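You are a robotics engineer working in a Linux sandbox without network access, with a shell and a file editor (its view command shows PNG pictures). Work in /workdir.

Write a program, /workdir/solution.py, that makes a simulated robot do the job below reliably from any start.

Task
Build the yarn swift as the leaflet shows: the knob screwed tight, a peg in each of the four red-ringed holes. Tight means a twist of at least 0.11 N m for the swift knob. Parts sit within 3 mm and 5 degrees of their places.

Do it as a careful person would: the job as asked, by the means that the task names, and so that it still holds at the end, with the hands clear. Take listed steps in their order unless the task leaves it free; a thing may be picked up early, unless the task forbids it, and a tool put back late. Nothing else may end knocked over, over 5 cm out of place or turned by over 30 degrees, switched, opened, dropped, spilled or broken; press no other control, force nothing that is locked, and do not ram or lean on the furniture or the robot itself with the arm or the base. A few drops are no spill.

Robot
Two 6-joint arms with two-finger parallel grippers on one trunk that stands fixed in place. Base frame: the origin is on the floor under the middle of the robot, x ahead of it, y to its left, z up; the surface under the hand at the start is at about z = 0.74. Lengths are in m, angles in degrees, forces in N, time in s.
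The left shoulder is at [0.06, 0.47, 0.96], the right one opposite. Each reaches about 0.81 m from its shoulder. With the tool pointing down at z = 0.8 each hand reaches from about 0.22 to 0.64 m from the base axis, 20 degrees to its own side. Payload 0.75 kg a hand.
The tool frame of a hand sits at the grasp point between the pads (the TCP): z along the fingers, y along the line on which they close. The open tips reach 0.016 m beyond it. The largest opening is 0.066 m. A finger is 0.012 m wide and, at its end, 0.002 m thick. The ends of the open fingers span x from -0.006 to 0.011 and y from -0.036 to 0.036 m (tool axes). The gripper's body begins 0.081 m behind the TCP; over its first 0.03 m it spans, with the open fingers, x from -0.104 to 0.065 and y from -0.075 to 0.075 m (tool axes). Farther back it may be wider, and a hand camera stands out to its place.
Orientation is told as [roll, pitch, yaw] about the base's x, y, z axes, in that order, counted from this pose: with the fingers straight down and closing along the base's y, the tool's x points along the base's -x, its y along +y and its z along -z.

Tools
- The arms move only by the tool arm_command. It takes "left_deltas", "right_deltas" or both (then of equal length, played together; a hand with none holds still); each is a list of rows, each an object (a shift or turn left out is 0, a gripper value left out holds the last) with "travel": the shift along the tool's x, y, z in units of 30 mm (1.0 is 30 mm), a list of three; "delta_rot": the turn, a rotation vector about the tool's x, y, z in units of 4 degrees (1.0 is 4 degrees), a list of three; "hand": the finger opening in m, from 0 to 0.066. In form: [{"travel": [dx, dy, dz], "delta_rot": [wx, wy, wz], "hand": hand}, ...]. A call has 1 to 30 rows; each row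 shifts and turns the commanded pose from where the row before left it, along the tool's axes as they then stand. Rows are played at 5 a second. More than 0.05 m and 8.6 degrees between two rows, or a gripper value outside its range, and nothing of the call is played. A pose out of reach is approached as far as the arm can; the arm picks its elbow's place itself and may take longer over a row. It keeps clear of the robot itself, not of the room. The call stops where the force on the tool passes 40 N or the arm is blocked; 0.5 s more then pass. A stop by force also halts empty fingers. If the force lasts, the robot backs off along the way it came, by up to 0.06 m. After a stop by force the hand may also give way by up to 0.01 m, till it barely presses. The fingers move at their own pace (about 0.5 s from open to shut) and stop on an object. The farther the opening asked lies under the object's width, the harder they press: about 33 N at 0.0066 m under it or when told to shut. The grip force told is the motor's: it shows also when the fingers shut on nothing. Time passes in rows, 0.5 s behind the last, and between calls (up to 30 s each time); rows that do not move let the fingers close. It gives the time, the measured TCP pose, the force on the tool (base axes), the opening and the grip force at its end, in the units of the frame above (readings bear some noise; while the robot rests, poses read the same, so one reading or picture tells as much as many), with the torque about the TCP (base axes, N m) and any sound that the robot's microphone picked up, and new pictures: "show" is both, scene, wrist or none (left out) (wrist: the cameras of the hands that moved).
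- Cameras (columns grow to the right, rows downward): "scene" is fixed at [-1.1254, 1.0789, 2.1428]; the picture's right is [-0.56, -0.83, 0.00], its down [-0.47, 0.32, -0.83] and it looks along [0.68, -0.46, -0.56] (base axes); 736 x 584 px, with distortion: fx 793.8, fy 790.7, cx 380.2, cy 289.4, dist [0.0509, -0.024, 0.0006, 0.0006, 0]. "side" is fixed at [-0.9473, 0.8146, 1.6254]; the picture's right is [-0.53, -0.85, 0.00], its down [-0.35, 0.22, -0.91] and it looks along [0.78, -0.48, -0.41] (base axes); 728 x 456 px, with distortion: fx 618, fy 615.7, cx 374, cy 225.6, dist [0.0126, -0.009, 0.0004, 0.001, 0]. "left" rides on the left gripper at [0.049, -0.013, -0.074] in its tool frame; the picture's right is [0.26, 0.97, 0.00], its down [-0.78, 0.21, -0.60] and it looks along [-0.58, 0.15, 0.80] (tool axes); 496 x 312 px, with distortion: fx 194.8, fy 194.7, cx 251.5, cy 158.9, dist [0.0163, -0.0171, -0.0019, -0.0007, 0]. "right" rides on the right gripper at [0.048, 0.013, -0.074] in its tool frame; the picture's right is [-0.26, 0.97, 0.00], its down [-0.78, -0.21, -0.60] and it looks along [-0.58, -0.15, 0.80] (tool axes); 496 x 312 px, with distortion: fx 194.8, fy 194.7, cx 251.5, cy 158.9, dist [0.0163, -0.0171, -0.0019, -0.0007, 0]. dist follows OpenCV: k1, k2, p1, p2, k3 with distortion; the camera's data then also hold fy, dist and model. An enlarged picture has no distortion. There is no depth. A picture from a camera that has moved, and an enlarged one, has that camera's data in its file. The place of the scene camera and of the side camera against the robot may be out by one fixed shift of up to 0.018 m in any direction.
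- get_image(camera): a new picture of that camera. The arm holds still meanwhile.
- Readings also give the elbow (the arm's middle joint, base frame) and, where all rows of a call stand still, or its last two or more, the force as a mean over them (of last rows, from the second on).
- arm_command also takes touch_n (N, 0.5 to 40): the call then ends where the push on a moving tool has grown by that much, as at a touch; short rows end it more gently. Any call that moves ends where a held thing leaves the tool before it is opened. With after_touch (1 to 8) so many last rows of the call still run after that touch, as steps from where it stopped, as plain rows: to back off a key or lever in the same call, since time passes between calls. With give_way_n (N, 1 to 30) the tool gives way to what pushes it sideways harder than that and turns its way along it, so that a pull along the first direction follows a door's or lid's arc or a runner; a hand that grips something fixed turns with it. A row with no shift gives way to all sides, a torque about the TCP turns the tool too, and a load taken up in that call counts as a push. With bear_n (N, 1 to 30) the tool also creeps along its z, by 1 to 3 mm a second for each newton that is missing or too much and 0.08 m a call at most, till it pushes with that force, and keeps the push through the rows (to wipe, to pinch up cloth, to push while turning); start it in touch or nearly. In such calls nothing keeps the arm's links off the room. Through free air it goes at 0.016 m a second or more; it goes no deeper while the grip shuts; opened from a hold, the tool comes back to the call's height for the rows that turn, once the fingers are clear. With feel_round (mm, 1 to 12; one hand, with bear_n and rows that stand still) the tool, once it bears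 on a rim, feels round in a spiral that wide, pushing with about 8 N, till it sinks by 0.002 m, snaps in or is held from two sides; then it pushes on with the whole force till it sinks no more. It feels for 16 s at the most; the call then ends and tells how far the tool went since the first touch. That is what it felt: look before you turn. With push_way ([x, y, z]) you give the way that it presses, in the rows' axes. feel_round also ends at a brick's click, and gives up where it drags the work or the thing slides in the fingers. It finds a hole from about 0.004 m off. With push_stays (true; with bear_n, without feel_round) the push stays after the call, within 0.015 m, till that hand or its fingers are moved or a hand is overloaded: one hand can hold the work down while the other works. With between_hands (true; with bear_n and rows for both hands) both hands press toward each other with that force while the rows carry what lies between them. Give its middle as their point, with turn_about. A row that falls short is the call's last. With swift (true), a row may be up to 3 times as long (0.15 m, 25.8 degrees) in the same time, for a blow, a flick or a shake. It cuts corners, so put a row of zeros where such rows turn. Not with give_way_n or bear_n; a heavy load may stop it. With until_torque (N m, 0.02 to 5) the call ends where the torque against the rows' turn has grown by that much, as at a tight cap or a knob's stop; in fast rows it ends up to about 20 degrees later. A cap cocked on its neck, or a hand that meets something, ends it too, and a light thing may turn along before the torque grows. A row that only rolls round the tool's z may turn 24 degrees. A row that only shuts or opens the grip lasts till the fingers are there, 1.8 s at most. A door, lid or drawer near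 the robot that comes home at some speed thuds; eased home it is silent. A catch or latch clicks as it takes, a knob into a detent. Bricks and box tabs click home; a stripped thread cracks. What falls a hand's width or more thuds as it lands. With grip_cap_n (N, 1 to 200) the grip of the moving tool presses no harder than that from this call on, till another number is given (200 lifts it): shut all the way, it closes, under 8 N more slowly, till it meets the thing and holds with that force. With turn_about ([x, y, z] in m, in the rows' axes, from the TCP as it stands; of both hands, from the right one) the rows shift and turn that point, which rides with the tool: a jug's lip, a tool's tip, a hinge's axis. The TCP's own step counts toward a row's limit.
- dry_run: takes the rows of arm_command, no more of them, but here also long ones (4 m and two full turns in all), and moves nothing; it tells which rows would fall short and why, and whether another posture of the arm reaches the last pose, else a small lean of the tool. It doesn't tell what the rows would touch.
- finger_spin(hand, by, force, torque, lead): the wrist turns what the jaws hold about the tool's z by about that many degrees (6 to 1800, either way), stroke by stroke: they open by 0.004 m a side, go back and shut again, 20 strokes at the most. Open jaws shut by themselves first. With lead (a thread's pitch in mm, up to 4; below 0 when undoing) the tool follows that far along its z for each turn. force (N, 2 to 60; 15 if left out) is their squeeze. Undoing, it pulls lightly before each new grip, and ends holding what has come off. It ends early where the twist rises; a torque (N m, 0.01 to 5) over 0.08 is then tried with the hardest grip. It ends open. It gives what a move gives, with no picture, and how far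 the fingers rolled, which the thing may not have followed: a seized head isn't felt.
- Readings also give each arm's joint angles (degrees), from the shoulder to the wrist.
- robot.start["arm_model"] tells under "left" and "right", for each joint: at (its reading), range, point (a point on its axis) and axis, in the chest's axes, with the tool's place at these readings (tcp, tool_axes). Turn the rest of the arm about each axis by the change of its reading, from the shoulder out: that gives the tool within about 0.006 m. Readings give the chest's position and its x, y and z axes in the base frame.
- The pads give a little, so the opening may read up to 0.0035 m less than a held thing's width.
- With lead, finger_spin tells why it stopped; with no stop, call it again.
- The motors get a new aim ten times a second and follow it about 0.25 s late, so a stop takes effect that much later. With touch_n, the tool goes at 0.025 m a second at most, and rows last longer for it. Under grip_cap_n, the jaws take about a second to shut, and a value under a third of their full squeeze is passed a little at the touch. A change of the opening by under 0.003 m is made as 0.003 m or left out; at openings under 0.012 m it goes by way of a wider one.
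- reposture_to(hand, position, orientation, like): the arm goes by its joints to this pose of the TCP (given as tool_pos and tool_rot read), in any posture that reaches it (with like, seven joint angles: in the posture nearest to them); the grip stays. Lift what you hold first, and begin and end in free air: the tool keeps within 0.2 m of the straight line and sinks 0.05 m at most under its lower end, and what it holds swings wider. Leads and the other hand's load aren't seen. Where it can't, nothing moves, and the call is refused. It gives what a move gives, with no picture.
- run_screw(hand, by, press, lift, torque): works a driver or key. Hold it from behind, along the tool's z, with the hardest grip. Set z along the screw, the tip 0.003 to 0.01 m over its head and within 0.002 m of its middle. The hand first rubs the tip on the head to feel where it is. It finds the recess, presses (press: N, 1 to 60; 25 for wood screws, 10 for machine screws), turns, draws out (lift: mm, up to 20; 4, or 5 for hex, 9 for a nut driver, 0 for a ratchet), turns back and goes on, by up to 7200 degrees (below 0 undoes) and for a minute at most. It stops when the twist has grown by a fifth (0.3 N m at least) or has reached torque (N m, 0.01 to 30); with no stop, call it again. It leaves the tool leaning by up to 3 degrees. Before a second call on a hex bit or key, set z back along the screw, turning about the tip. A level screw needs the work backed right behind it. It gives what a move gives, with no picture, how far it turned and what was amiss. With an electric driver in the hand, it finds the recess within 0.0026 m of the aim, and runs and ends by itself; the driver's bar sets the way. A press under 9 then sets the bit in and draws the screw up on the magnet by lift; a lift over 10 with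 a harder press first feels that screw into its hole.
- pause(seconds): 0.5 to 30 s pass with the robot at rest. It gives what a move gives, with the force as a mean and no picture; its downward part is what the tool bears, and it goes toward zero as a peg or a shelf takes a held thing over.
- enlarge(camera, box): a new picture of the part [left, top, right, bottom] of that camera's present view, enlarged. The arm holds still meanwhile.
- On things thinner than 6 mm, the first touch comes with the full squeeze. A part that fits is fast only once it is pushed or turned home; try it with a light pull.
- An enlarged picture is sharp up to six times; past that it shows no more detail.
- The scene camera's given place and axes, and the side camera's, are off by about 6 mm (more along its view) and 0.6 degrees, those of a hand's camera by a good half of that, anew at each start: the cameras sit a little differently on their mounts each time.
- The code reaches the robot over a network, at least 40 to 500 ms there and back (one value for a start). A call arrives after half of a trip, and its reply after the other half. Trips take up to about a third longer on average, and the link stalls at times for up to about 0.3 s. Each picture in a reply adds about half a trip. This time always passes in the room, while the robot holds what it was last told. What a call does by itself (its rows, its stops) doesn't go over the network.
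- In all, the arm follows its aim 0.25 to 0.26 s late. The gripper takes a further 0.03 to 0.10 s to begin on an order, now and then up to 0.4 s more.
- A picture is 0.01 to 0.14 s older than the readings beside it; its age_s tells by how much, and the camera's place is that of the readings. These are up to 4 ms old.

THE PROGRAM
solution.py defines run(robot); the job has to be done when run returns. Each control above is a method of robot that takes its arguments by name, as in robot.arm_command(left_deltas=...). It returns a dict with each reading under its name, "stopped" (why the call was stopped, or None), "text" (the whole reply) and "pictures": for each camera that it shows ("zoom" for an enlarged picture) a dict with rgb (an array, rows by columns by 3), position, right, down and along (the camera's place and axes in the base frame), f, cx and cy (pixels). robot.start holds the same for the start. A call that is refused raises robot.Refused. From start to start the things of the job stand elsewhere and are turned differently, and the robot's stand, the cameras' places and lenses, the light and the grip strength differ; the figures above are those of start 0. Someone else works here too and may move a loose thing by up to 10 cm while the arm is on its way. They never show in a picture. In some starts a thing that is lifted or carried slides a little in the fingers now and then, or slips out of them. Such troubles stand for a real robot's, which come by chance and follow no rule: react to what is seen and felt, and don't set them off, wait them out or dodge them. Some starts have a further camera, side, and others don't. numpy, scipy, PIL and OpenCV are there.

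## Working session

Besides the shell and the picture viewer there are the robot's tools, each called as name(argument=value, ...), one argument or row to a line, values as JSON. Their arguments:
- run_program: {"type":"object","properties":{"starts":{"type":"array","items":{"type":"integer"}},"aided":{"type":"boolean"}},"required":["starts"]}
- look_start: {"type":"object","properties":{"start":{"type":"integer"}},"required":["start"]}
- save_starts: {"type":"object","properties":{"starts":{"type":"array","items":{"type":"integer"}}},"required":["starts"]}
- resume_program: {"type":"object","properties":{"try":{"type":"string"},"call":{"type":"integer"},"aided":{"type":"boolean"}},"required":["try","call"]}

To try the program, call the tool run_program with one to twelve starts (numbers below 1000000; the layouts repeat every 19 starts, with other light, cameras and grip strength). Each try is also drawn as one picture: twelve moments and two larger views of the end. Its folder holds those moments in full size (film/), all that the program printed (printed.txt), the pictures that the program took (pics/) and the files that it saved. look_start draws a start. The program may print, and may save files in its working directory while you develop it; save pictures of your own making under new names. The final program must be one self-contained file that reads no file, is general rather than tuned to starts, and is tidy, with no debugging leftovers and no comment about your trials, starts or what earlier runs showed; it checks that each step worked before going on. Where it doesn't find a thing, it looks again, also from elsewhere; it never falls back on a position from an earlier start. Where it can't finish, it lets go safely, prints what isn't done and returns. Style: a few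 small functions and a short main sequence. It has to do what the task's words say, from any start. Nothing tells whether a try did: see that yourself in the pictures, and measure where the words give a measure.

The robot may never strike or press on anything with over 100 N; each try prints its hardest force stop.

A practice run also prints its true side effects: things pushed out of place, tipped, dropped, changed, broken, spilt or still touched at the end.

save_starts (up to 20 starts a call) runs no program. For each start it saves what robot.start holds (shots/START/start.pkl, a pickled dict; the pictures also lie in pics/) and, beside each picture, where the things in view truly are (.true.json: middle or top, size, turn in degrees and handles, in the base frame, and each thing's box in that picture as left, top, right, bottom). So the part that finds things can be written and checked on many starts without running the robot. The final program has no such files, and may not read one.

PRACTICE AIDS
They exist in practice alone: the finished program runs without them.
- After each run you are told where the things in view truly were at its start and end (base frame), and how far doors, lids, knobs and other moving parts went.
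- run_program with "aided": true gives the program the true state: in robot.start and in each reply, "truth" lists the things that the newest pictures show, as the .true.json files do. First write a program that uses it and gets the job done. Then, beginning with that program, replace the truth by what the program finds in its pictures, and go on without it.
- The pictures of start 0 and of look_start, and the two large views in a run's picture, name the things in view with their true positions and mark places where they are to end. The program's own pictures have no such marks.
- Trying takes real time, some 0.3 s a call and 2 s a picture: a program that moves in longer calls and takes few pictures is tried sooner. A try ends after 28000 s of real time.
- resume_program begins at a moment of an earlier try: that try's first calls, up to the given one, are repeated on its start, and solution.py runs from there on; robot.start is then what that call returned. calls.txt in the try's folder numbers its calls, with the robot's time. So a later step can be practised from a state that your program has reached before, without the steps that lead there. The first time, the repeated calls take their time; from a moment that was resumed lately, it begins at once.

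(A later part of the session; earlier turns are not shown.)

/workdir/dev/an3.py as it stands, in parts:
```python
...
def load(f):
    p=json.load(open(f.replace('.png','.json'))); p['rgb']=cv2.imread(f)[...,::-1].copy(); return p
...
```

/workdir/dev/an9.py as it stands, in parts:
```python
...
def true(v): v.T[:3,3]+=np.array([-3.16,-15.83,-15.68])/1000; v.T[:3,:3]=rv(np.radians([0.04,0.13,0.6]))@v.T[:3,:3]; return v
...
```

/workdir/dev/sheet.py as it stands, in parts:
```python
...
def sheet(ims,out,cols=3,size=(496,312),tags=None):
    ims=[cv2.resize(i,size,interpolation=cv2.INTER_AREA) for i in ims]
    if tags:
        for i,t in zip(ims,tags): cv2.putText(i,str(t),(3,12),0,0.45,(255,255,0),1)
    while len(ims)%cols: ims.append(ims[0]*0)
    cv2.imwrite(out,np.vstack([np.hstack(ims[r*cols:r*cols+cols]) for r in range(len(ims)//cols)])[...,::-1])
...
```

```bash
cd /workdir; ls; ls dev runs; wc -l dev/*.py; cat dev/kin.py dev/vis0.py dev/head1.py dev/watchdog.py dev/mock.py
```

```text
dev
pics
runs
shots
solution.py
start0
dev:
an1.py
an10.py
an2.py
an3.py
an4.py
an5.py
an6.py
an7.py
an8.py
an9.py
fits006.pkl
head0.py
head1.py
kin.py
mock.py
sheet.py
vis0.py
watchdog.py

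runs:
002_start10
002_start8
003_start8
004_start8
005_start8
006_start10
006_start13
006_start7
006_start8
007_start1
007_start8
    9 dev/an1.py
   11 dev/an10.py
   19 dev/an2.py
   35 dev/an3.py
   52 dev/an4.py
   29 dev/an5.py
   12 dev/an6.py
   32 dev/an7.py
   10 dev/an8.py
   24 dev/an9.py
   41 dev/head0.py
   85 dev/head1.py
   29 dev/kin.py
   33 dev/mock.py
   12 dev/sheet.py
   60 dev/vis0.py
    5 dev/watchdog.py
  498 total
import numpy as np
from scipy.spatial.transform import Rotation as Rot
R0=np.diag([-1.,1,-1])
J=[0,1,3,4,5,6]
def rv(v): return Rot.from_rotvec(v).as_matrix()
def lg(R): return Rot.from_matrix(R).as_rotvec()
def pose(r,h): return np.array(r[h+'_tool_pos']), Rot.from_euler('xyz',r[h+'_tool_rot'],degrees=True).as_matrix()@R0
class Kin:
    def __init__(s,start,h):
        m=start['arm_model'][h]; c=np.array(start['chest position'])
        s.at=np.radians(m['at'])[J]; s.pt=np.array(m['point'])[J]+c; s.ax=np.array(m['axis'])[J]; s.ax/=np.linalg.norm(s.ax,axis=1)[:,None]
        s.tcp=np.array(m['tcp'])+c; s.R=Rot.from_matrix(np.array(m['tool_axes']).T).as_matrix()
    def fk(s,q,full=False):
        R=np.eye(3); t=np.zeros(3); pts=[];axs=[]
        for i in range(6):
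            pts.append(R@s.pt[i]+t); axs.append(R@s.ax[i])
            Ri=rv(s.ax[i]*(q[i]-s.at[i])); t=t+R@(s.pt[i]-Ri@s.pt[i]); R=R@Ri
        p=R@s.tcp+t
        if not full: return p,R@s.R
        pts,axs=np.array(pts),np.array(axs)
        return p,R@s.R,np.vstack([np.cross(axs,p-pts).T,axs.T]),pts,axs
    def ik(s,p,R,q):
        q=np.array(q,float)
        for i in range(30):
            pp,RR,Jm,_,_=s.fk(q,True); e=np.r_[p-pp,lg(R@RR.T)]
            if np.abs(e).max()<1e-7: break
            q+=np.linalg.solve(Jm.T@Jm+1e-8*np.eye(6),Jm.T@e)
        return q
def qread(r,h): return np.radians(r[h+'_joint angles'])[J]
import numpy as np, cv2
from kin import *
def T4(R,p):
    T=np.eye(4); T[:3,:3]=R; T[:3,3]=p; return T
def Rz(a): return rv([0,0,np.radians(a)])
class View:
    def __init__(s,pic):
        s.K=np.array([[pic['f'],0,pic['cx']],[0,pic.get('fy',pic['f']),pic['cy']],[0,0,1]])
        s.rgb=pic['rgb']
        if 'dist' in pic: s.rgb=cv2.undistort(s.rgb,s.K,np.array(pic['dist']))
        s.img=np.sqrt(s.rgb.astype(np.float32)+4)
        s.T=T4(Rot.from_matrix(np.array([pic['right'],pic['down'],pic['along']]).T).as_matrix(),pic['position'])
    def px(s,P):
        u=P@s.K.T; return u[...,:2]/np.maximum(u[...,2:],1e-4)
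def apply(T,P): return P@T[:3,:3].T+T[:3,3]
def unit(v): return v/np.linalg.norm(v,axis=-1,keepdims=True)
def seg(a,b,step):
    a,b=np.array(a,float),np.array(b,float); n=max(2,int(np.linalg.norm(b-a)/step))
    return a+np.linspace(0,1,n)[:,None]*(b-a),np.tile(unit(b-a),(n,1))
def foot_edges(eye,L=0.14,W=0.02,H=0.02,r=0.002):
    out=[]
    for k in range(4):
        R=Rz(90*k); e=eye@R
        for a,b,n in (((0.045,W-r),(L-0.006,W-r),(0,1,0)),((0.045,r-W),(L-0.006,r-W),(0,-1,0)),((L-r,0.006-W),(L-r,W-0.006),(1,0,0))):
            n=np.array(n,float); seen=(e-np.r_[a,0])@n>0
            z=r if seen else H-r
            P,T=seg((*a,z),(*b,z),0.003); m=unit(np.cross(T,P-e)); m*=np.sign(m@n)[:,None]
            out.append(((P+r*m)@R.T,T@R.T))
    return np.vstack([o[0] for o in out]),np.vstack([o[1] for o in out])
def find_edges(view,T,P,D,w):
    Pc=apply(T,P); u=view.px(Pc); t=unit(view.px(apply(T,P+1e-4*D))-u); n=np.c_[t[:,1],-t[:,0]]
    s=np.arange(-w-1,w+1.01,0.5)
    g=(u[:,None,None]+s[None,:,None,None]*n[:,None,None]+np.array([-1.5,0,1.5])[None,None,:,None]*t[:,None,None]).astype(np.float32)
    H,W=view.img.shape[:2]
    ok=(g.min((1,2))>1).all(1)&(g.max((1,2))<[W-2,H-2]).all(1)&(Pc[:,2]>0.01)
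    prof=cv2.remap(view.img,g[...,0].reshape(len(u),-1),g[...,1].reshape(len(u),-1),cv2.INTER_LINEAR).reshape(len(u),len(s),3,3).mean(2)
    ok&=prof.max(2).min(1)>6.0
    d=np.linalg.norm(prof[:,4:]-prof[:,:-4],axis=2); s=s[2:-2]
    i=np.argmax(d*np.exp(-0.5*(s/(0.8*w))**2),1); ok&=(i>0)&(i<len(s)-1); i=np.clip(i,1,len(s)-2); k=np.arange(len(u))
    a,b,c=d[k,i-1],d[k,i],d[k,i+1]
    off=s[i]+0.5*np.clip(0.5*(a-c)/np.minimum(a-2*b+c,-1e-6),-1,1)
    ok&=b>0.5
    return ok,u+off[:,None]*n,n,b
def fit(view,model,T,ws=(16,10,6,4,3,3)):
    for w in ws:
        P,D=model(np.linalg.inv(T)[:3,3])
        ok,u,n,st=find_edges(view,T,P,D,w); P,u,n=P[ok],u[ok],n[ok]
        for it in range(6):
            Pc=apply(T,P); e=((view.px(Pc)-u)*n).sum(1)
            g=np.c_[n*np.diag(view.K)[:2],-(n*(view.px(Pc)-view.K[:2,2])).sum(1)]/Pc[:,2:]@T[:3,:3]
            Jm=np.c_[g,np.cross(P,g)]; wt=1/(1+(e/(w/6 if it>1 else w/2))**2)
            x=-np.linalg.solve(Jm.T@(Jm*wt[:,None])+np.diag([1e3]*3+[10]*3),Jm.T@(wt*e))
            T=T@T4(rv(x[3:]),x[:3])
    return T,e,u
def draw(view,T,model,scale=2,col=(0,255,0),im=None):
    if im is None: im=cv2.resize(view.rgb,None,fx=scale,fy=scale,interpolation=cv2.INTER_CUBIC)
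    P=model(np.linalg.inv(T)[:3,3])[0]
    for u in view.px(apply(T,P)):
        if np.abs(u).max()<3000: cv2.circle(im,tuple(np.round(((u+0.5)*scale-0.5)*16).astype(int)),10,col,-1,cv2.LINE_AA,4)
    return im
import numpy as np
from scipy.spatial.transform import Rotation as Rot
R0=np.diag([-1.,1,-1])
J=[0,1,3,4,5,6]
def rv(v): return Rot.from_rotvec(v).as_matrix()
def lg(R): return Rot.from_matrix(R).as_rotvec()
def pose(r,h): return np.array(r[h+'_tool_pos']), Rot.from_euler('xyz',r[h+'_tool_rot'],degrees=True).as_matrix()@R0
class Kin:
    def __init__(s,start,h):
        m=start['arm_model'][h]; c=np.array(start['chest position'])
        s.at=np.radians(m['at'])[J]; s.pt=np.array(m['point'])[J]+c; s.ax=np.array(m['axis'])[J]; s.ax/=np.linalg.norm(s.ax,axis=1)[:,None]
        s.tcp=np.array(m['tcp'])+c; s.R=Rot.from_matrix(np.array(m['tool_axes']).T).as_matrix()
    def fk(s,q,full=False):
        R=np.eye(3); t=np.zeros(3); pts=[];axs=[]
        for i in range(6):
            pts.append(R@s.pt[i]+t); axs.append(R@s.ax[i])
            Ri=rv(s.ax[i]*(q[i]-s.at[i])); t=t+R@(s.pt[i]-Ri@s.pt[i]); R=R@Ri
        p=R@s.tcp+t
        if not full: return p,R@s.R
        pts,axs=np.array(pts),np.array(axs)
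        return p,R@s.R,np.vstack([np.cross(axs,p-pts).T,axs.T]),pts,axs
    def ik(s,p,R,q):
        q=np.array(q,float)
        for i in range(30):
            pp,RR,Jm,_,_=s.fk(q,True); e=np.r_[p-pp,lg(R@RR.T)]
            if np.abs(e).max()<1e-7: break
            q+=np.linalg.solve(Jm.T@Jm+1e-8*np.eye(6),Jm.T@e)
        return q
def qread(r,h): return np.radians(r[h+'_joint angles'])[J]
import pickle
def T4(R,p):
    T=np.eye(4); T[:3,:3]=R; T[:3,3]=p; return T
def Rz(a): return rv([0,0,np.radians(a)])
LOG=open('log.txt','w'); REC=[]; PICS=[]
def log(*a): print(*a,file=LOG,flush=True)
class Arm:
    def __init__(s,robot,h):
        s.robot,s.h=robot,h; s.K=Kin(robot.start,h); s.r=robot.start; s.q=s.K.ik(*pose(s.r,h),qread(s.r,h)); s.sh=s.K.pt[1]
        s.sg=1 if h=='right' else -1
    def reach(s,p,R): return np.linalg.norm(p-0.2*R[:,2]-s.sh)
    def ik(s,p,R):
        d=p-0.2*R[:,2]-s.sh; az=np.arctan2(d[1],d[0]); yaw=np.arctan2(-R[0,1],R[1,1])
        q6=(s.sg*(az-yaw)+np.pi)%(2*np.pi)-np.pi
        return s.K.ik(p,R,[s.sg*az,0.5,1.3,0,1.3,q6])
    def goq(s,q,extra=0,hand=None,quiet=False,step=0.035,n=None,**k):
        p0,Ra=s.K.fk(s.q); p1,Rb=s.K.fk(q)
        n=n or max(1,int(np.ceil(max(np.linalg.norm(p1-p0)/step,np.degrees(np.abs(q-s.q)[[0,3,4,5]].sum())/8))))
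        rr=[]; p,R=p0,Ra
        for i in range(1,n+1):
            pn=p0+(p1-p0)*i/n; Rn=s.K.fk(s.q+(q-s.q)*i/n)[1]
            rr.append({'travel':list(R.T@(pn-p)/0.03),'delta_rot':list(np.degrees(lg(R.T@Rn))/4)}); p,R=pn,Rn
        rr+=[{}]*extra
        if hand is not None: rr[0]=dict(rr[0],hand=hand)
        for i in range(0,len(rr),30):
            r=s.robot.arm_command(**{s.h+'_deltas':rr[i:i+30]},**k)
        s.q=np.array(q); return s.note(r,quiet)
    def note(s,r,quiet=False):
        s.r=r; h=s.h; p1,Rb=s.K.fk(s.q); pm,Rm=pose(r,h); s.qm=s.K.ik(pm,Rm,qread(r,h))
        if not quiet: log(h[0],r['t'],'cmd',np.round(p1*1000,1),'err',np.round((pm-p1)*1000,1),np.round(np.degrees(s.q-s.qm),2),r[h+'_force'],r[h+'_opening'],r['stopped'] or '','SHORT' if 'out of reach' in r['text'] else '')
        REC.append((h,s.q,s.qm,{k:v for k,v in r.items() if k!='pictures'}))
        return r
    def go(s,p,R=None,**k):
        if R is None: R=s.K.fk(s.q)[1]
        return s.goq(s.ik(np.array(p,float),R),**k)
def proj(c,p):
    d=np.array(p)-c['position']; z=d@c['along']
    return np.array([c['cx']+c['f']*(d@c['right'])/z, c['cy']+c['f']*(d@c['down'])/z])
def snap(A,tag,box=None,cam=None):
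    r=A.robot.get_image(camera=cam or A.h) if box is None else A.robot.enlarge(camera=cam or A.h,box=[float(b) for b in box])
    pic=list(r['pictures'].values())[0]
    PICS.append(dict(tag=tag,h=A.h,pic=pic,r={k:v for k,v in A.r.items() if k!='pictures'},qc=A.q,qm=A.qm,truth=r.get('truth')))
    return pic
def dump(): pickle.dump(REC,open('rec.pkl','wb')); pickle.dump(PICS,open('pics.pkl','wb'))
def truth(robot,name): return [t for t in robot.start['truth'] if t['name']==name]
def park(A): A.go([0.30,-0.55*A.sg,1.02],R0)
def repost(A,p,R):
    q=A.ik(np.array(p,float),R); like=np.zeros(7); like[J]=np.degrees(q)
    r=A.robot.reposture_to(hand=A.h,position=[float(x) for x in p],orientation=list(Rot.from_matrix(R@R0).as_euler('xyz',degrees=True)),like=list(like))
    A.q=q; return A.note(r)
def path(A,qs,quiet=True,hand=None,**k):
    rr=[]; p,R=A.K.fk(A.q)
    for q in qs:
        pn,Rn=A.K.fk(q); rr.append({'travel':list(R.T@(pn-p)/0.03),'delta_rot':list(np.degrees(lg(R.T@Rn))/4)}); p,R=pn,Rn
    if hand is not None: rr[0]['hand']=hand
    r=A.robot.arm_command(**{A.h+'_deltas':rr},**k); A.q=np.array(qs[-1]); return A.note(r,quiet)
import threading as _th, os as _os, signal as _sg
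def _alarm(*a): raise SystemExit('watchdog')
try: _sg.signal(_sg.SIGALRM,_alarm); _sg.alarm(WATCH)
except Exception: pass
_t=_th.Timer(WATCH+20,lambda:_os._exit(3)); _t.daemon=True; _t.start()
"""Kinematic stand-in: catches hangs and typos before a real try."""
import sys,os,pickle,json,glob,time; sys.path.insert(0,'/workdir/dev')
from kin import *
class Robot:
    class Refused(Exception): pass
    def __init__(s,st):
        s.start=pickle.load(open(f'/workdir/shots/{st}/start.pkl','rb')); th={}
        for f in glob.glob(f'/workdir/shots/{st}/pics/*.true.json'):
            for t in json.load(open(f))['things']: th[(t['name'],tuple(t['centre']))]=t
        s.start['truth']=list(th.values()); s.r=dict(s.start); s.K={h:Kin(s.start,h) for h in('left','right')}
        s.q={h:qread(s.start,h) for h in s.K}; s.P={h:pose(s.start,h) for h in s.K}; s.n=0
    def put(s,h,p,R,q=None):
        s.P[h]=p,R; s.q[h]=s.K[h].ik(p,R,s.q[h] if q is None else q); a=np.zeros(7); a[J]=np.degrees(s.q[h])
        if np.linalg.norm(s.K[h].fk(s.q[h])[0]-p)>1e-4: print('UNREACHABLE',h,p)
        s.r.update({h+'_tool_pos':list(p),h+'_tool_rot':list(Rot.from_matrix(R@R0).as_euler('xyz',degrees=True)),h+'_joint angles':list(a)})
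    def reply(s,**k): s.n+=1; return dict(s.r,**k)
    def arm_command(s,**k):
        for h in s.K:
            rows=k.get(h+'_deltas',[]); assert len(rows)<=30
            for row in rows:
                p,R=s.P[h]; t=np.array(row.get('travel',[0,0,0]))*0.03; w=np.array(row.get('delta_rot',[0,0,0]))*4
                assert np.linalg.norm(t)<=0.05 and (np.linalg.norm(w)<=8.6 or np.abs(w[:2]).max()<1e-9),row
                s.put(h,p+R@t,R@rv(np.radians(w)))
                if 'hand' in row: s.r[h+'_opening']=row['hand']
        return s.reply()
    def reposture_to(s,hand,position,orientation,like): s.put(hand,np.array(position),Rot.from_euler('xyz',orientation,degrees=True).as_matrix()@R0,np.radians(like)[J]); return s.reply()
    def get_image(s,camera): return s.reply(pictures={camera:s.start['pictures'][camera]})
    def enlarge(s,camera,box): return s.reply(pictures={'zoom':s.start['pictures'][camera]})
    def __getattr__(s,n): return lambda **k:s.reply()
if __name__=='__main__':
    os.makedirs('/tmp/mock',exist_ok=True); os.chdir('/tmp/mock')
    for st in sys.argv[1:]:
        g={}; exec(compile(open('/workdir/solution.py').read(),'solution.py','exec'),g); rb=Robot(int(st)); t=time.time(); g['run'](rb); print(st,'ok',rb.n,'calls',round(time.time()-t,1),'s')
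```

```bash
cd /workdir; cat dev/an3.py dev/an4.py dev/an5.py dev/sheet.py; cat solution.py | tail -60
```

```text
import sys,pickle,json,glob; sys.path.insert(0,'dev')
from vis0 import *
from sheet import sheet
np.set_printoptions(precision=2,suppress=True,linewidth=200)
def load(f):
    p=json.load(open(f.replace('.png','.json'))); p['rgb']=cv2.imread(f)[...,::-1].copy(); return p
def foot_edges(eye,L=0.14,W=0.02,H=0.018,r=0.002):
    out=[]
    for k in range(4):
        R=Rz(90*k); e=eye@R
        for a,b,n in (((0.04,W-r),(L-0.006,W-r),(0,1,0)),((L-0.006,r-W),(0.04,r-W),(0,-1,0)),((L-r,W-0.005),(L-r,0.005-W),(1,0,0))):
            n=np.array(n,float); seen=(e-np.r_[a,0])@n>0
            z=r if seen else H-r
            P,T=seg((*a,z),(*b,z),0.003 if n[1] else 0.0015); m=unit(np.cross(T,P-e)); m*=np.sign(m@n)[:,None]
            out.append(((P+r*m)@R.T,T@R.T))
    return np.vstack([o[0] for o in out]),np.vstack([o[1] for o in out])
def frame(view,T,P,D):
    Pc=apply(T,P); u=view.px(Pc); t=unit(view.px(apply(T,P+1e-4*D))-u); return u,t,np.c_[-t[:,1],t[:,0]],Pc[:,2]>0.01
def samp(im,g): 
    g=g.astype(np.float32); return cv2.remap(im,g[...,0].reshape(len(g),-1),g[...,1].reshape(len(g),-1),cv2.INTER_LINEAR).reshape(g.shape[:-1]+im.shape[2:])
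def classes(view):
    im=cv2.GaussianBlur(view.rgb.astype(np.float32),(0,0),0.8)+2
    hsv=cv2.cvtColor(view.rgb,cv2.COLOR_RGB2HSV)
    m=(hsv[...,1]>50)&(hsv[...,2]>90)
    ref=np.median(im[m],0); l=np.log(im/ref)
    return l
if __name__=='__main__':
    ims=[]
    for st in (8,7,13,10):
        fs=sorted(glob.glob(f'runs/006_start{st}/pics/*_left.png'))
        for f in fs[1:3]:
            v=View(load(f)); l=classes(v)
            ims.append(v.rgb)
            ims.append(np.clip(np.dstack([(l[...,1]+2)*90,(l[...,0]-l[...,1])*400+100,(l[...,2]-l[...,1])*200+100]),0,255).astype(np.uint8))
    sheet(ims,'pics/sheet.png',cols=4,size=(330,208))
import sys; sys.path.insert(0,'dev')
from an3 import *
def soft(x,a,b): return np.clip((x-a)/(b-a),0,1)
def brown(l): return soft(l[...,0]-l[...,1],0.0,0.08)*soft(l[...,1],-0.1,-0.35)*soft(l[...,1],-1.9,-1.5)
G=np.radians(np.stack(np.meshgrid(np.arange(-9,9.1,1),np.arange(-9,9.1,1),np.arange(-6,6.1,2)),-1).reshape(-1,3)); GR=Rot.from_rotvec(G).as_matrix()
def coarse(view,cls,model,T):
    P,D=model(np.linalg.inv(T)[:3,3]); P,D=P[::2],D[::2]
    u,t,n,ok=frame(view,T,P,D); n=n[ok]; Pc=apply(T,P)[ok]
    U=view.px(np.einsum('gij,pj->gpi',GR,Pc)); c=cv2.GaussianBlur(cls,(0,0),1.5)
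    s=np.maximum(samp(c,U+3.5*n)-samp(c,U-3.5*n),0).sum(1); k=np.argmax(s)
    return T4(GR[k],[0,0,0])@T,s[k]/len(P)
def find_edges(view,cls,T,P,D,w):
    u,t,n,ok=frame(view,T,P,D); s=np.arange(-w-3,w+3.01,0.5)
    g=u[:,None,None]+s[None,:,None,None]*n[:,None,None]+np.array([-1.5,0,1.5])[None,None,:,None]*t[:,None,None]
    H,W=view.img.shape[:2]; ok&=(g.min((1,2))>2).all(1)&(g.max((1,2))<[W-3,H-3]).all(1)
    prof=samp(view.rgb.astype(np.float32).mean(2),g).mean(2); c=samp(cls,g).mean(2)
    d=(prof[:,4:-8]-prof[:,8:-4]); gate=c[:,12:]*(1-c[:,:-12]); s=s[6:-6]
    peak=np.zeros_like(d,bool); peak[:,1:-1]=(d[:,1:-1]>=d[:,2:])&(d[:,1:-1]>d[:,:-2])
    sc=d*gate*peak; i=np.clip(np.argmax(sc,1),1,len(s)-2); k=np.arange(len(u))
    a,b,c=d[k,i-1],d[k,i],d[k,i+1]; ok&=(sc[k,i]>4)&(gate[k,i]>0.3)
    off=s[i]+0.5*np.clip(0.5*(a-c)/np.minimum(a-2*b+c,-1e-6),-1,1)
    return ok,u+off[:,None]*n,n
def fit(view,cls,model,T,ws=(8,6,4,3,2,2)):
    for w in ws:
        P,D=model(np.linalg.inv(T)[:3,3])
        ok,u,n=find_edges(view,cls,T,P,D,w); P,u,n=P[ok],u[ok],n[ok]
        for it in range(5):
            Pc=apply(T,P); e=((view.px(Pc)-u)*n).sum(1)
            g=np.c_[n*np.diag(view.K)[:2],-(n*(view.px(Pc)-view.K[:2,2])).sum(1)]/Pc[:,2:]@T[:3,:3]
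            Jm=np.c_[g,np.cross(P,g)]; wt=1/(1+(e/(w/5 if it>1 else w/2))**2)
            Hs=Jm.T@(Jm*wt[:,None])
            x=-np.linalg.solve(Hs+np.diag([1e4]*3+[300]*3),Jm.T@(wt*e))
            T=T@T4(rv(x[3:]),x[:3])
    return T,e,Hs
if __name__=='__main__':
    ims=[]; out={}
    for st in (8,7,13,10):
        S=pickle.load(open(f'shots/{st}/start.pkl','rb')); K=Kin(S,'left')
        M=np.linalg.inv(T4(*pose(S,'left')[::-1]))@View(S['pictures']['left']).T
        t=[t for t in json.load(open(f'shots/{st}/pics/000_scene.true.json'))['things'] if t['name']=='swift foot'][0]
        TF=T4(Rz(t['yaw']),t['centre'][:2]+[0.74]); out[st]=[]
        for j,f in enumerate(sorted(glob.glob(f'runs/006_start{st}/pics/*_left.png'))[1:]):
            v=View(load(f)); cls=brown(classes(v)).astype(np.float32); T0=np.linalg.inv(v.T)@TF
            T1,s=coarse(v,cls,foot_edges,T0); T,e,Hs=fit(v,cls,foot_edges,T1)
            C=TF@np.linalg.inv(T); Tt=v.T@np.linalg.inv(M); dT=C@np.linalg.inv(M)
            d=Tt[:3,3]-0.2*Tt[:3,2]-K.pt[1]; az=np.arctan2(d[1],d[0]); q6=(np.arctan2(-Tt[0,1],Tt[1,1])-az+np.pi)%(2*np.pi)-np.pi
            q=K.ik(Tt[:3,3],Tt[:3,:3],[-az,.5,1.3,0,1.3,q6])
            out[st].append(dict(q=q,T=T,H=Hs,e=e,TF=TF,M=M,C=C))
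            if j<7: print(st,j,round(s,2),len(e),np.median(np.abs(e)).round(2),(dT[:3,3]-Tt[:3,3])*1000,np.degrees(lg(C[:3,:3]@v.T[:3,:3].T)),np.degrees(K.ik(dT[:3,3],dT[:3,:3],q)-q),np.degrees(q).round(0))
            if j in(1,2): ims.append(draw(v,T,foot_edges))
    pickle.dump(out,open('dev/fits006.pkl','wb'))
    sheet(ims[::2],'pics/sheet.png',cols=2,size=(600,378))
import sys; sys.path.insert(0,'dev')
from an3 import *
from scipy.optimize import least_squares
F=pickle.load(open('dev/fits006.pkl','rb'))
def X(v): return T4(rv(v[3:6]),v[:3])
def grav(K,q):
    p,R,Jm,pts,axs=K.fk(q,True)
    ms=[((pts[1]+pts[2])/2,0.8,1),((pts[2]+pts[4])/2,0.7,2),((pts[4]+p)/2-0.01*R[:,0],0.8,5)]
    return np.array([sum(np.cross(c-pts[i],[0,0,-9.81*m])@axs[i] for c,m,l in ms if i<=l) for i in range(6)])
for st,fs in F.items():
    S=pickle.load(open(f'shots/{st}/start.pkl','rb')); K=Kin(S,'left')
    for f in fs: f['g']=grav(K,f['q']); f['L']=np.linalg.cholesky(f['H']+1e-6*np.eye(6)).T
    for name in ('joint','joint+grav','rotTCP','both'):
        def cam(x,f):
            q=f['q']+(x[9:15] if name!='rotTCP' else 0)+(x[15:21]*f['g'] if name in('joint+grav','both') else 0)
            p,R=K.fk(q)
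            if name in('rotTCP','both'): R=rv(x[21:24])@R
            return T4(R,p)@f['M']@X(x[:6])
        def errs(x):
            TF=T4(Rz(np.degrees(x[8])),[x[6],x[7],x[24]]); out=[]
            for f in fs:
                E=np.linalg.inv(f['T'])@np.linalg.inv(cam(x,f))@f['TF']@TF
                out.append(np.r_[E[:3,3],lg(E[:3,:3])])
            return np.array(out)
        sig=np.r_[[.004]*3,[.01]*3,[.001,.001,.01],[.1]*6,[.02]*6,[.1]*3,.001 if name!='rotTCP' else 1]
        if name=='rotTCP': sig[6:8]=1
        res=lambda x:np.r_[(errs(x)/np.array([.0005,.0005,.001,.008,.008,.004])).ravel(),x/sig]
        x=least_squares(res,np.zeros(25),loss='soft_l1').x; E=errs(x)
        print(st,name,'rms mm',E[:,:3].std(0)*1000,'deg',np.degrees(E[:,3:].std(0)),'mount',x[:3]*1000,np.degrees(x[3:6]),'off',np.degrees(x[9:15]),'k',np.degrees(x[15:21])[[1,2,4]],'rot',np.degrees(x[21:24]))
import sys,pickle,cv2,numpy as np
def sheet(ims,out,cols=3,size=(496,312),tags=None):
    ims=[cv2.resize(i,size,interpolation=cv2.INTER_AREA) for i in ims]
    if tags:
        for i,t in zip(ims,tags): cv2.putText(i,str(t),(3,12),0,0.45,(255,255,0),1)
    while len(ims)%cols: ims.append(ims[0]*0)
    cv2.imwrite(out,np.vstack([np.hstack(ims[r*cols:r*cols+cols]) for r in range(len(ims)//cols)])[...,::-1])
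if __name__=='__main__':
    P=pickle.load(open(sys.argv[1]+'/pics.pkl','rb'))
    idx=eval(sys.argv[2]) if len(sys.argv)>2 else range(len(P))
    print([(i,P[i]['tag'],P[i]['pic']['rgb'].shape[:2]) for i in idx])
    sheet([P[i]['pic']['rgb'] for i in idx],'pics/sheet.png',tags=[f"{i} {P[i]['tag']}" for i in idx])
        rr=[]; p,R=p0,Ra
        for i in range(1,n+1):
            pn=p0+(p1-p0)*i/n; Rn=s.K.fk(s.q+(q-s.q)*i/n)[1]
            rr.append({'travel':list(R.T@(pn-p)/0.03),'delta_rot':list(np.degrees(lg(R.T@Rn))/4)}); p,R=pn,Rn
        rr+=[{}]*extra
        if hand is not None: rr[0]=dict(rr[0],hand=hand)
        for i in range(0,len(rr),30):
            r=s.robot.arm_command(**{s.h+'_deltas':rr[i:i+30]},**k)
        s.q=np.array(q); return s.note(r,quiet)
    def note(s,r,quiet=False):
        s.r=r; h=s.h; p1,Rb=s.K.fk(s.q); pm,Rm=pose(r,h); s.qm=s.K.ik(pm,Rm,qread(r,h))
        if not quiet: log(h[0],r['t'],'cmd',np.round(p1*1000,1),'err',np.round((pm-p1)*1000,1),np.round(np.degrees(s.q-s.qm),2),r[h+'_force'],r[h+'_opening'],r['stopped'] or '','SHORT' if 'out of reach' in r['text'] else '')
        REC.append((h,s.q,s.qm,{k:v for k,v in r.items() if k!='pictures'}))
        return r
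    def go(s,p,R=None,**k):
        if R is None: R=s.K.fk(s.q)[1]
        return s.goq(s.ik(np.array(p,float),R),**k)
def proj(c,p):
    d=np.array(p)-c['position']; z=d@c['along']
    return np.array([c['cx']+c['f']*(d@c['right'])/z, c['cy']+c['f']*(d@c['down'])/z])
def snap(A,tag,box=None,cam=None):
    r=A.robot.get_image(camera=cam or A.h) if box is None else A.robot.enlarge(camera=cam or A.h,box=[float(b) for b in box])
    pic=list(r['pictures'].values())[0]
    PICS.append(dict(tag=tag,h=A.h,pic=pic,r={k:v for k,v in A.r.items() if k!='pictures'},qc=A.q,qm=A.qm,truth=r.get('truth')))
    return pic
def dump(): pickle.dump(REC,open('rec.pkl','wb')); pickle.dump(PICS,open('pics.pkl','wb'))
def truth(robot,name): return [t for t in robot.start['truth'] if t['name']==name]
def park(A): A.go([0.30,-0.55*A.sg,1.02],R0)
def repost(A,p,R):
    q=A.ik(np.array(p,float),R); like=np.zeros(7); like[J]=np.degrees(q)
    r=A.robot.reposture_to(hand=A.h,position=[float(x) for x in p],orientation=list(Rot.from_matrix(R@R0).as_euler('xyz',degrees=True)),like=list(like))
    A.q=q; return A.note(r)
def path(A,qs,quiet=True,hand=None,**k):
    rr=[]; p,R=A.K.fk(A.q)
    for q in qs:
        pn,Rn=A.K.fk(q); rr.append({'travel':list(R.T@(pn-p)/0.03),'delta_rot':list(np.degrees(lg(R.T@Rn))/4)}); p,R=pn,Rn
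    if hand is not None: rr[0]['hand']=hand
    r=A.robot.arm_command(**{A.h+'_deltas':rr},**k); A.q=np.array(qs[-1]); return A.note(r,quiet)
def run(robot):
    L,A=Arm(robot,'left'),Arm(robot,'right')
    park(L)
    A.go([0.36,-0.1,0.95],R0)
    R=Rz(50)@R0; P=np.array([0.36,0.0,0.86])
    r=repost(A,P+[0,0,0.05],R); log(r['text'])
    q0=A.ik(P,R); f=lambda v:np.array2string(np.degrees(v),precision=2,suppress_small=True)
    for name,d,n in (('down fast',[0,0,0.03],2),('down slow',[0,0,0.03],10)):
        for i in range(4):
            A.go(P+d,R,quiet=True); A.go(P,R,n=n,quiet=True); e=pose(A.r,A.h)[0]-P
            A.goq(A.q,quiet=True); log(name,np.round(e*1000,1),np.round((pose(A.r,A.h)[0]-P)*1000,1),f(A.q-A.qm))
    amp=np.radians([0.6,2.2,1.6,1.2,1.2,1.2]); w=[1,0,-1,0]
    for N in (12,28):
        for i in range(4):
            sgn=np.random.default_rng(i).choice([-1,1],6)
            path(A,[q0+sgn*amp*w[k%4]*(1-k/N) for k in range(N)]+[q0]); log('shake',N,np.round((pose(A.r,A.h)[0]-P)*1000,1),f(A.q-A.qm))
    for j,step in ((0,0.08),(1,0.3),(2,0.25),(3,0.15),(4,0.15)):
        path(A,[q0+amp*w[k%4]*(1-k/28) for k in range(28)]+[q0]); m0=A.qm.copy(); out=[]; oth=[]
        for k in list(range(1,9))+list(range(7,-9,-1)):
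            q=q0.copy(); q[j]+=np.radians(step*k); path(A,[q]); out.append(A.qm[j]-m0[j]); oth.append(np.delete(A.qm-m0,j))
        log('ramp',j,step,f(np.array(out)).replace('\n',''),'others',f(np.abs(oth).max(0)))
    dump()
```

View /workdir/start0/pics/000_scene.png

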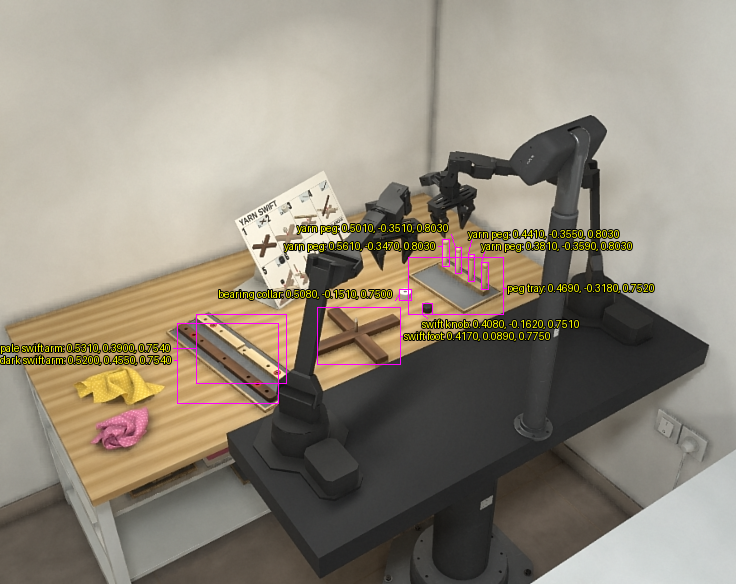

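```bash
cd /workdir; cat > dev/lay.py <<'E'
import json,glob,pickle,numpy as np
def things(st):
    th={}
    for f in sorted(glob.glob(f'/workdir/shots/{st}/pics/*.true.json')):
        for t in json.load(open(f))['things']: th[(t['name'],tuple(t['centre']))]=t
    return list(th.values())
if __name__=='__main__':
  for st in range(19):
    T=things(st); g=lambda n:[t for t in T if t['name']==n]
    S=pickle.load(open(f'/workdir/shots/{st}/start.pkl','rb'))
    f=lambda t:'(%.2f %.2f %s)'%(t['centre'][0],t['centre'][1],round(t.get('yaw',0)))
    sl=np.array([.06,.47]); sr=np.array([.06,-.47]); ft=np.array(g('swift foot')[0]['centre'][:2])
    print(st,'foot',f(g('swift foot')[0]),'dL %.2f dR %.2f'%(np.linalg.norm(ft-sl),np.linalg.norm(ft-sr)),'col',*[f(t)+'%.3f'%t['centre'][2] for t in g('bearing collar')],'knob',*[f(t) for t in g('swift knob')],'pale',*[f(t) for t in g('pale swift arm')],'tray',*[f(t) for t in g('peg tray')],np.round(S['chest position'],3),'side' in S['pictures'])
  print(T[0]); print(set(t['name'] for t in T))
  print(S['arm_model']['right'])
E
python3 dev/lay.py
```

```text
0 foot (0.42 0.09 -92) dL 0.52 dR 0.66 col (0.51 -0.15 -64)0.750 knob (0.41 -0.16 153) pale (0.53 0.39 10) tray (0.47 -0.32 -86) [-0.    0.    0.96] True
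1 foot (0.51 0.12 -79) dL 0.57 dR 0.74 col (0.53 -0.30 -66)0.756 knob (0.53 -0.17 52) pale (0.55 0.41 6) tray (0.48 -0.32 -86) [-0.   -0.    0.96] True
2 foot (0.51 0.01 -70) dL 0.65 dR 0.65 col (0.51 -0.29 127)0.750 knob (0.45 -0.29 -78) pale (0.59 0.27 -5) tray (0.52 -0.43 -82) [-0.   -0.    0.96] True
3 foot (0.48 0.05 68) dL 0.59 dR 0.67 col (0.49 -0.17 176)0.750 knob (0.46 -0.29 -100) pale (0.53 0.37 1) tray (0.45 -0.32 -85) [-0.    0.    0.96] True
4 foot (0.53 0.08 148) dL 0.61 dR 0.72 col (0.58 -0.16 157)0.750 knob (0.56 -0.24 164) pale (0.59 0.38 -1) tray (0.52 -0.29 -91) [0.   0.   0.96] True
5 foot (0.56 0.07 28) dL 0.64 dR 0.73 col (0.57 -0.18 149)0.750 knob (0.48 -0.18 71) pale (0.60 0.34 0) tray (0.51 -0.35 -82) [ 0.   -0.    0.96] True
6 foot (0.52 0.05 -54) dL 0.62 dR 0.69 col (0.52 -0.20 86)0.750 knob (0.48 -0.29 35) pale (0.58 0.36 -6) tray (0.53 -0.35 -84) [ 0.   -0.    0.96] True
7 foot (0.35 0.11 -53) dL 0.46 dR 0.65 col (0.39 -0.28 -44)0.756 knob (0.32 -0.16 101) pale (0.43 0.39 3) tray (0.38 -0.34 -84) [-0.    0.    0.96] True
8 foot (0.38 0.04 -79) dL 0.53 dR 0.61 col (0.43 -0.41 -145)0.756 knob (0.47 -0.30 -76) pale (0.49 0.27 0) tray (0.42 -0.44 -84) [ 0.   -0.    0.96] True
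9 foot (0.53 -0.03 -83) dL 0.69 dR 0.64 col (0.48 -0.29 37)0.750 knob (0.57 -0.26 175) pale (0.58 0.28 10) tray (0.50 -0.40 -88) [ 0.   -0.    0.96] True
10 foot (0.38 0.11 100) dL 0.48 dR 0.67 col (0.33 -0.28 14)0.756 knob (0.34 -0.18 42) pale (0.43 0.37 -8) tray (0.37 -0.34 -96) [-0.    0.    0.96] True
11 foot (0.44 0.07 76) dL 0.55 dR 0.66 col (0.34 -0.35 -47)0.756 knob (0.32 -0.21 174) pale (0.48 0.31 1) tray (0.41 -0.38 -99) [0.   0.   0.96] True
12 foot (0.42 -0.01 -54) dL 0.60 dR 0.59 col (0.41 -0.25 -120)0.750 knob (0.33 -0.35 -66) pale (0.48 0.35 6) tray (0.41 -0.40 -94) [-0.   -0.    0.96] True
13 foot (0.39 0.08 104) dL 0.51 dR 0.64 col (0.29 -0.23 61)0.750 knob (0.39 -0.22 71) pale (0.45 0.34 4) tray (0.37 -0.40 -84) [-0.    0.    0.96] True
14 foot (0.50 0.08 167) dL 0.59 dR 0.70 col (0.45 -0.32 63)0.756 knob (0.52 -0.33 -149) pale (0.57 0.41 -12) tray (0.52 -0.35 -86) [-0.   -0.    0.96] True
15 foot (0.52 0.03 170) dL 0.64 dR 0.68 col (0.39 -0.24 74)0.750 knob (0.45 -0.25 66) pale (0.52 0.35 -3) tray (0.46 -0.40 -90) [-0.    0.    0.96] True
16 foot (0.49 0.01 92) dL 0.63 dR 0.64 col (0.48 -0.32 113)0.756 knob (0.37 -0.22 -80) pale (0.55 0.31 5) tray (0.49 -0.38 -93) [-0.   -0.    0.96] True
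17 foot (0.47 -0.00 86) dL 0.62 dR 0.62 col (0.45 -0.32 29)0.756 knob (0.30 -0.32 26) pale (0.50 0.38 10) tray (0.41 -0.34 -81) [-0.   -0.    0.96] True
18 foot (0.41 0.10 33) dL 0.51 dR 0.67 col (0.41 -0.17 -8)0.750 knob (0.34 -0.28 125) pale (0.43 0.38 2) tray (0.36 -0.33 -83) [-0.    0.    0.96] True
{'name': 'swift foot', 'centre': [0.41, 0.1, 0.775], 'size': [0.28, 0.28, 0.07], 'yaw': 33.0, 'tilt': 0, 'foot_top_z': [0.74, 0.81], 'box': [318, 253, 394, 282]}
{'yarn peg', 'swift knob', 'long tray', 'pale swift arm', 'swift foot', 'leaflet', 'peg tray', 'bearing collar', 'dark swift arm'}
{'at': [37.21, 10.52, 0.0, 87.51, -0.03, 82.86, 36.95], 'range': [[-175.0, 175.0], [-104.0, 70.0], [0.0, 0.0], [2.0, 178.0], [-175.0, 175.0], [-105.0, 126.0], [-175.0, 175.0]], 'point': [[0.06, -0.47, -0.0481], [0.06, -0.47, 0.0], [0.06, -0.47, 0.0], [0.1502, -0.4015, 0.2841], [0.308, -0.2817, 0.2562], [0.3868, -0.2218, 0.2422], [0.3856, -0.2228, 0.1375]], 'axis': [[0.0, 0.0, 1.0], [-0.6048, 0.7964, 0.0], [0.0, 0.0, 0.0], [-0.6048, 0.7964, 0.0], [0.7886, 0.5988, -0.1396], [-0.6048, 0.7964, -0.0005], [-0.0119, -0.0097, -0.9999]], 'slides': [False, False, False, False, False, False, False], 'tcp': [0.3845, -0.2238, 0.0425], 'tool_axes': [[-0.9999, -0.0038, 0.0112], [-0.0039, 0.9999, -0.0097], [-0.0111, -0.0097, -0.9999]]}
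```

```bash
cd /workdir; python3 dev/sheet.py runs/005_start8 | tr -d '\n' | cut -c1-1500; python3 - <<'E'
import cv2
im=cv2.imread('/workdir/pics/sheet.png'); print(im.shape)
E
```

```text
[(0, 'slats', (312, 496)), (1, 'pale', (312, 496)), (2, 'palez', (312, 496)), (3, 'foot', (312, 496)), (4, 'foot', (312, 496)), (5, 'foot', (312, 496)), (6, 'footz', (312, 496)), (7, 'foot30', (312, 496)), (8, 'foot0', (312, 496)), (9, 'foot0z', (312, 496)), (10, 'right_high', (312, 496)), (11, 'knob', (312, 496)), (12, 'knobz', (312, 496)), (13, 'peg', (312, 496)), (14, 'pegz', (312, 496))]
(1560, 1488, 3)
```

```bash
cd /workdir; python3 dev/sheet.py runs/005_start8 "[0,1,3,10,11,13]" >/dev/null
```

```text
(no output)
```

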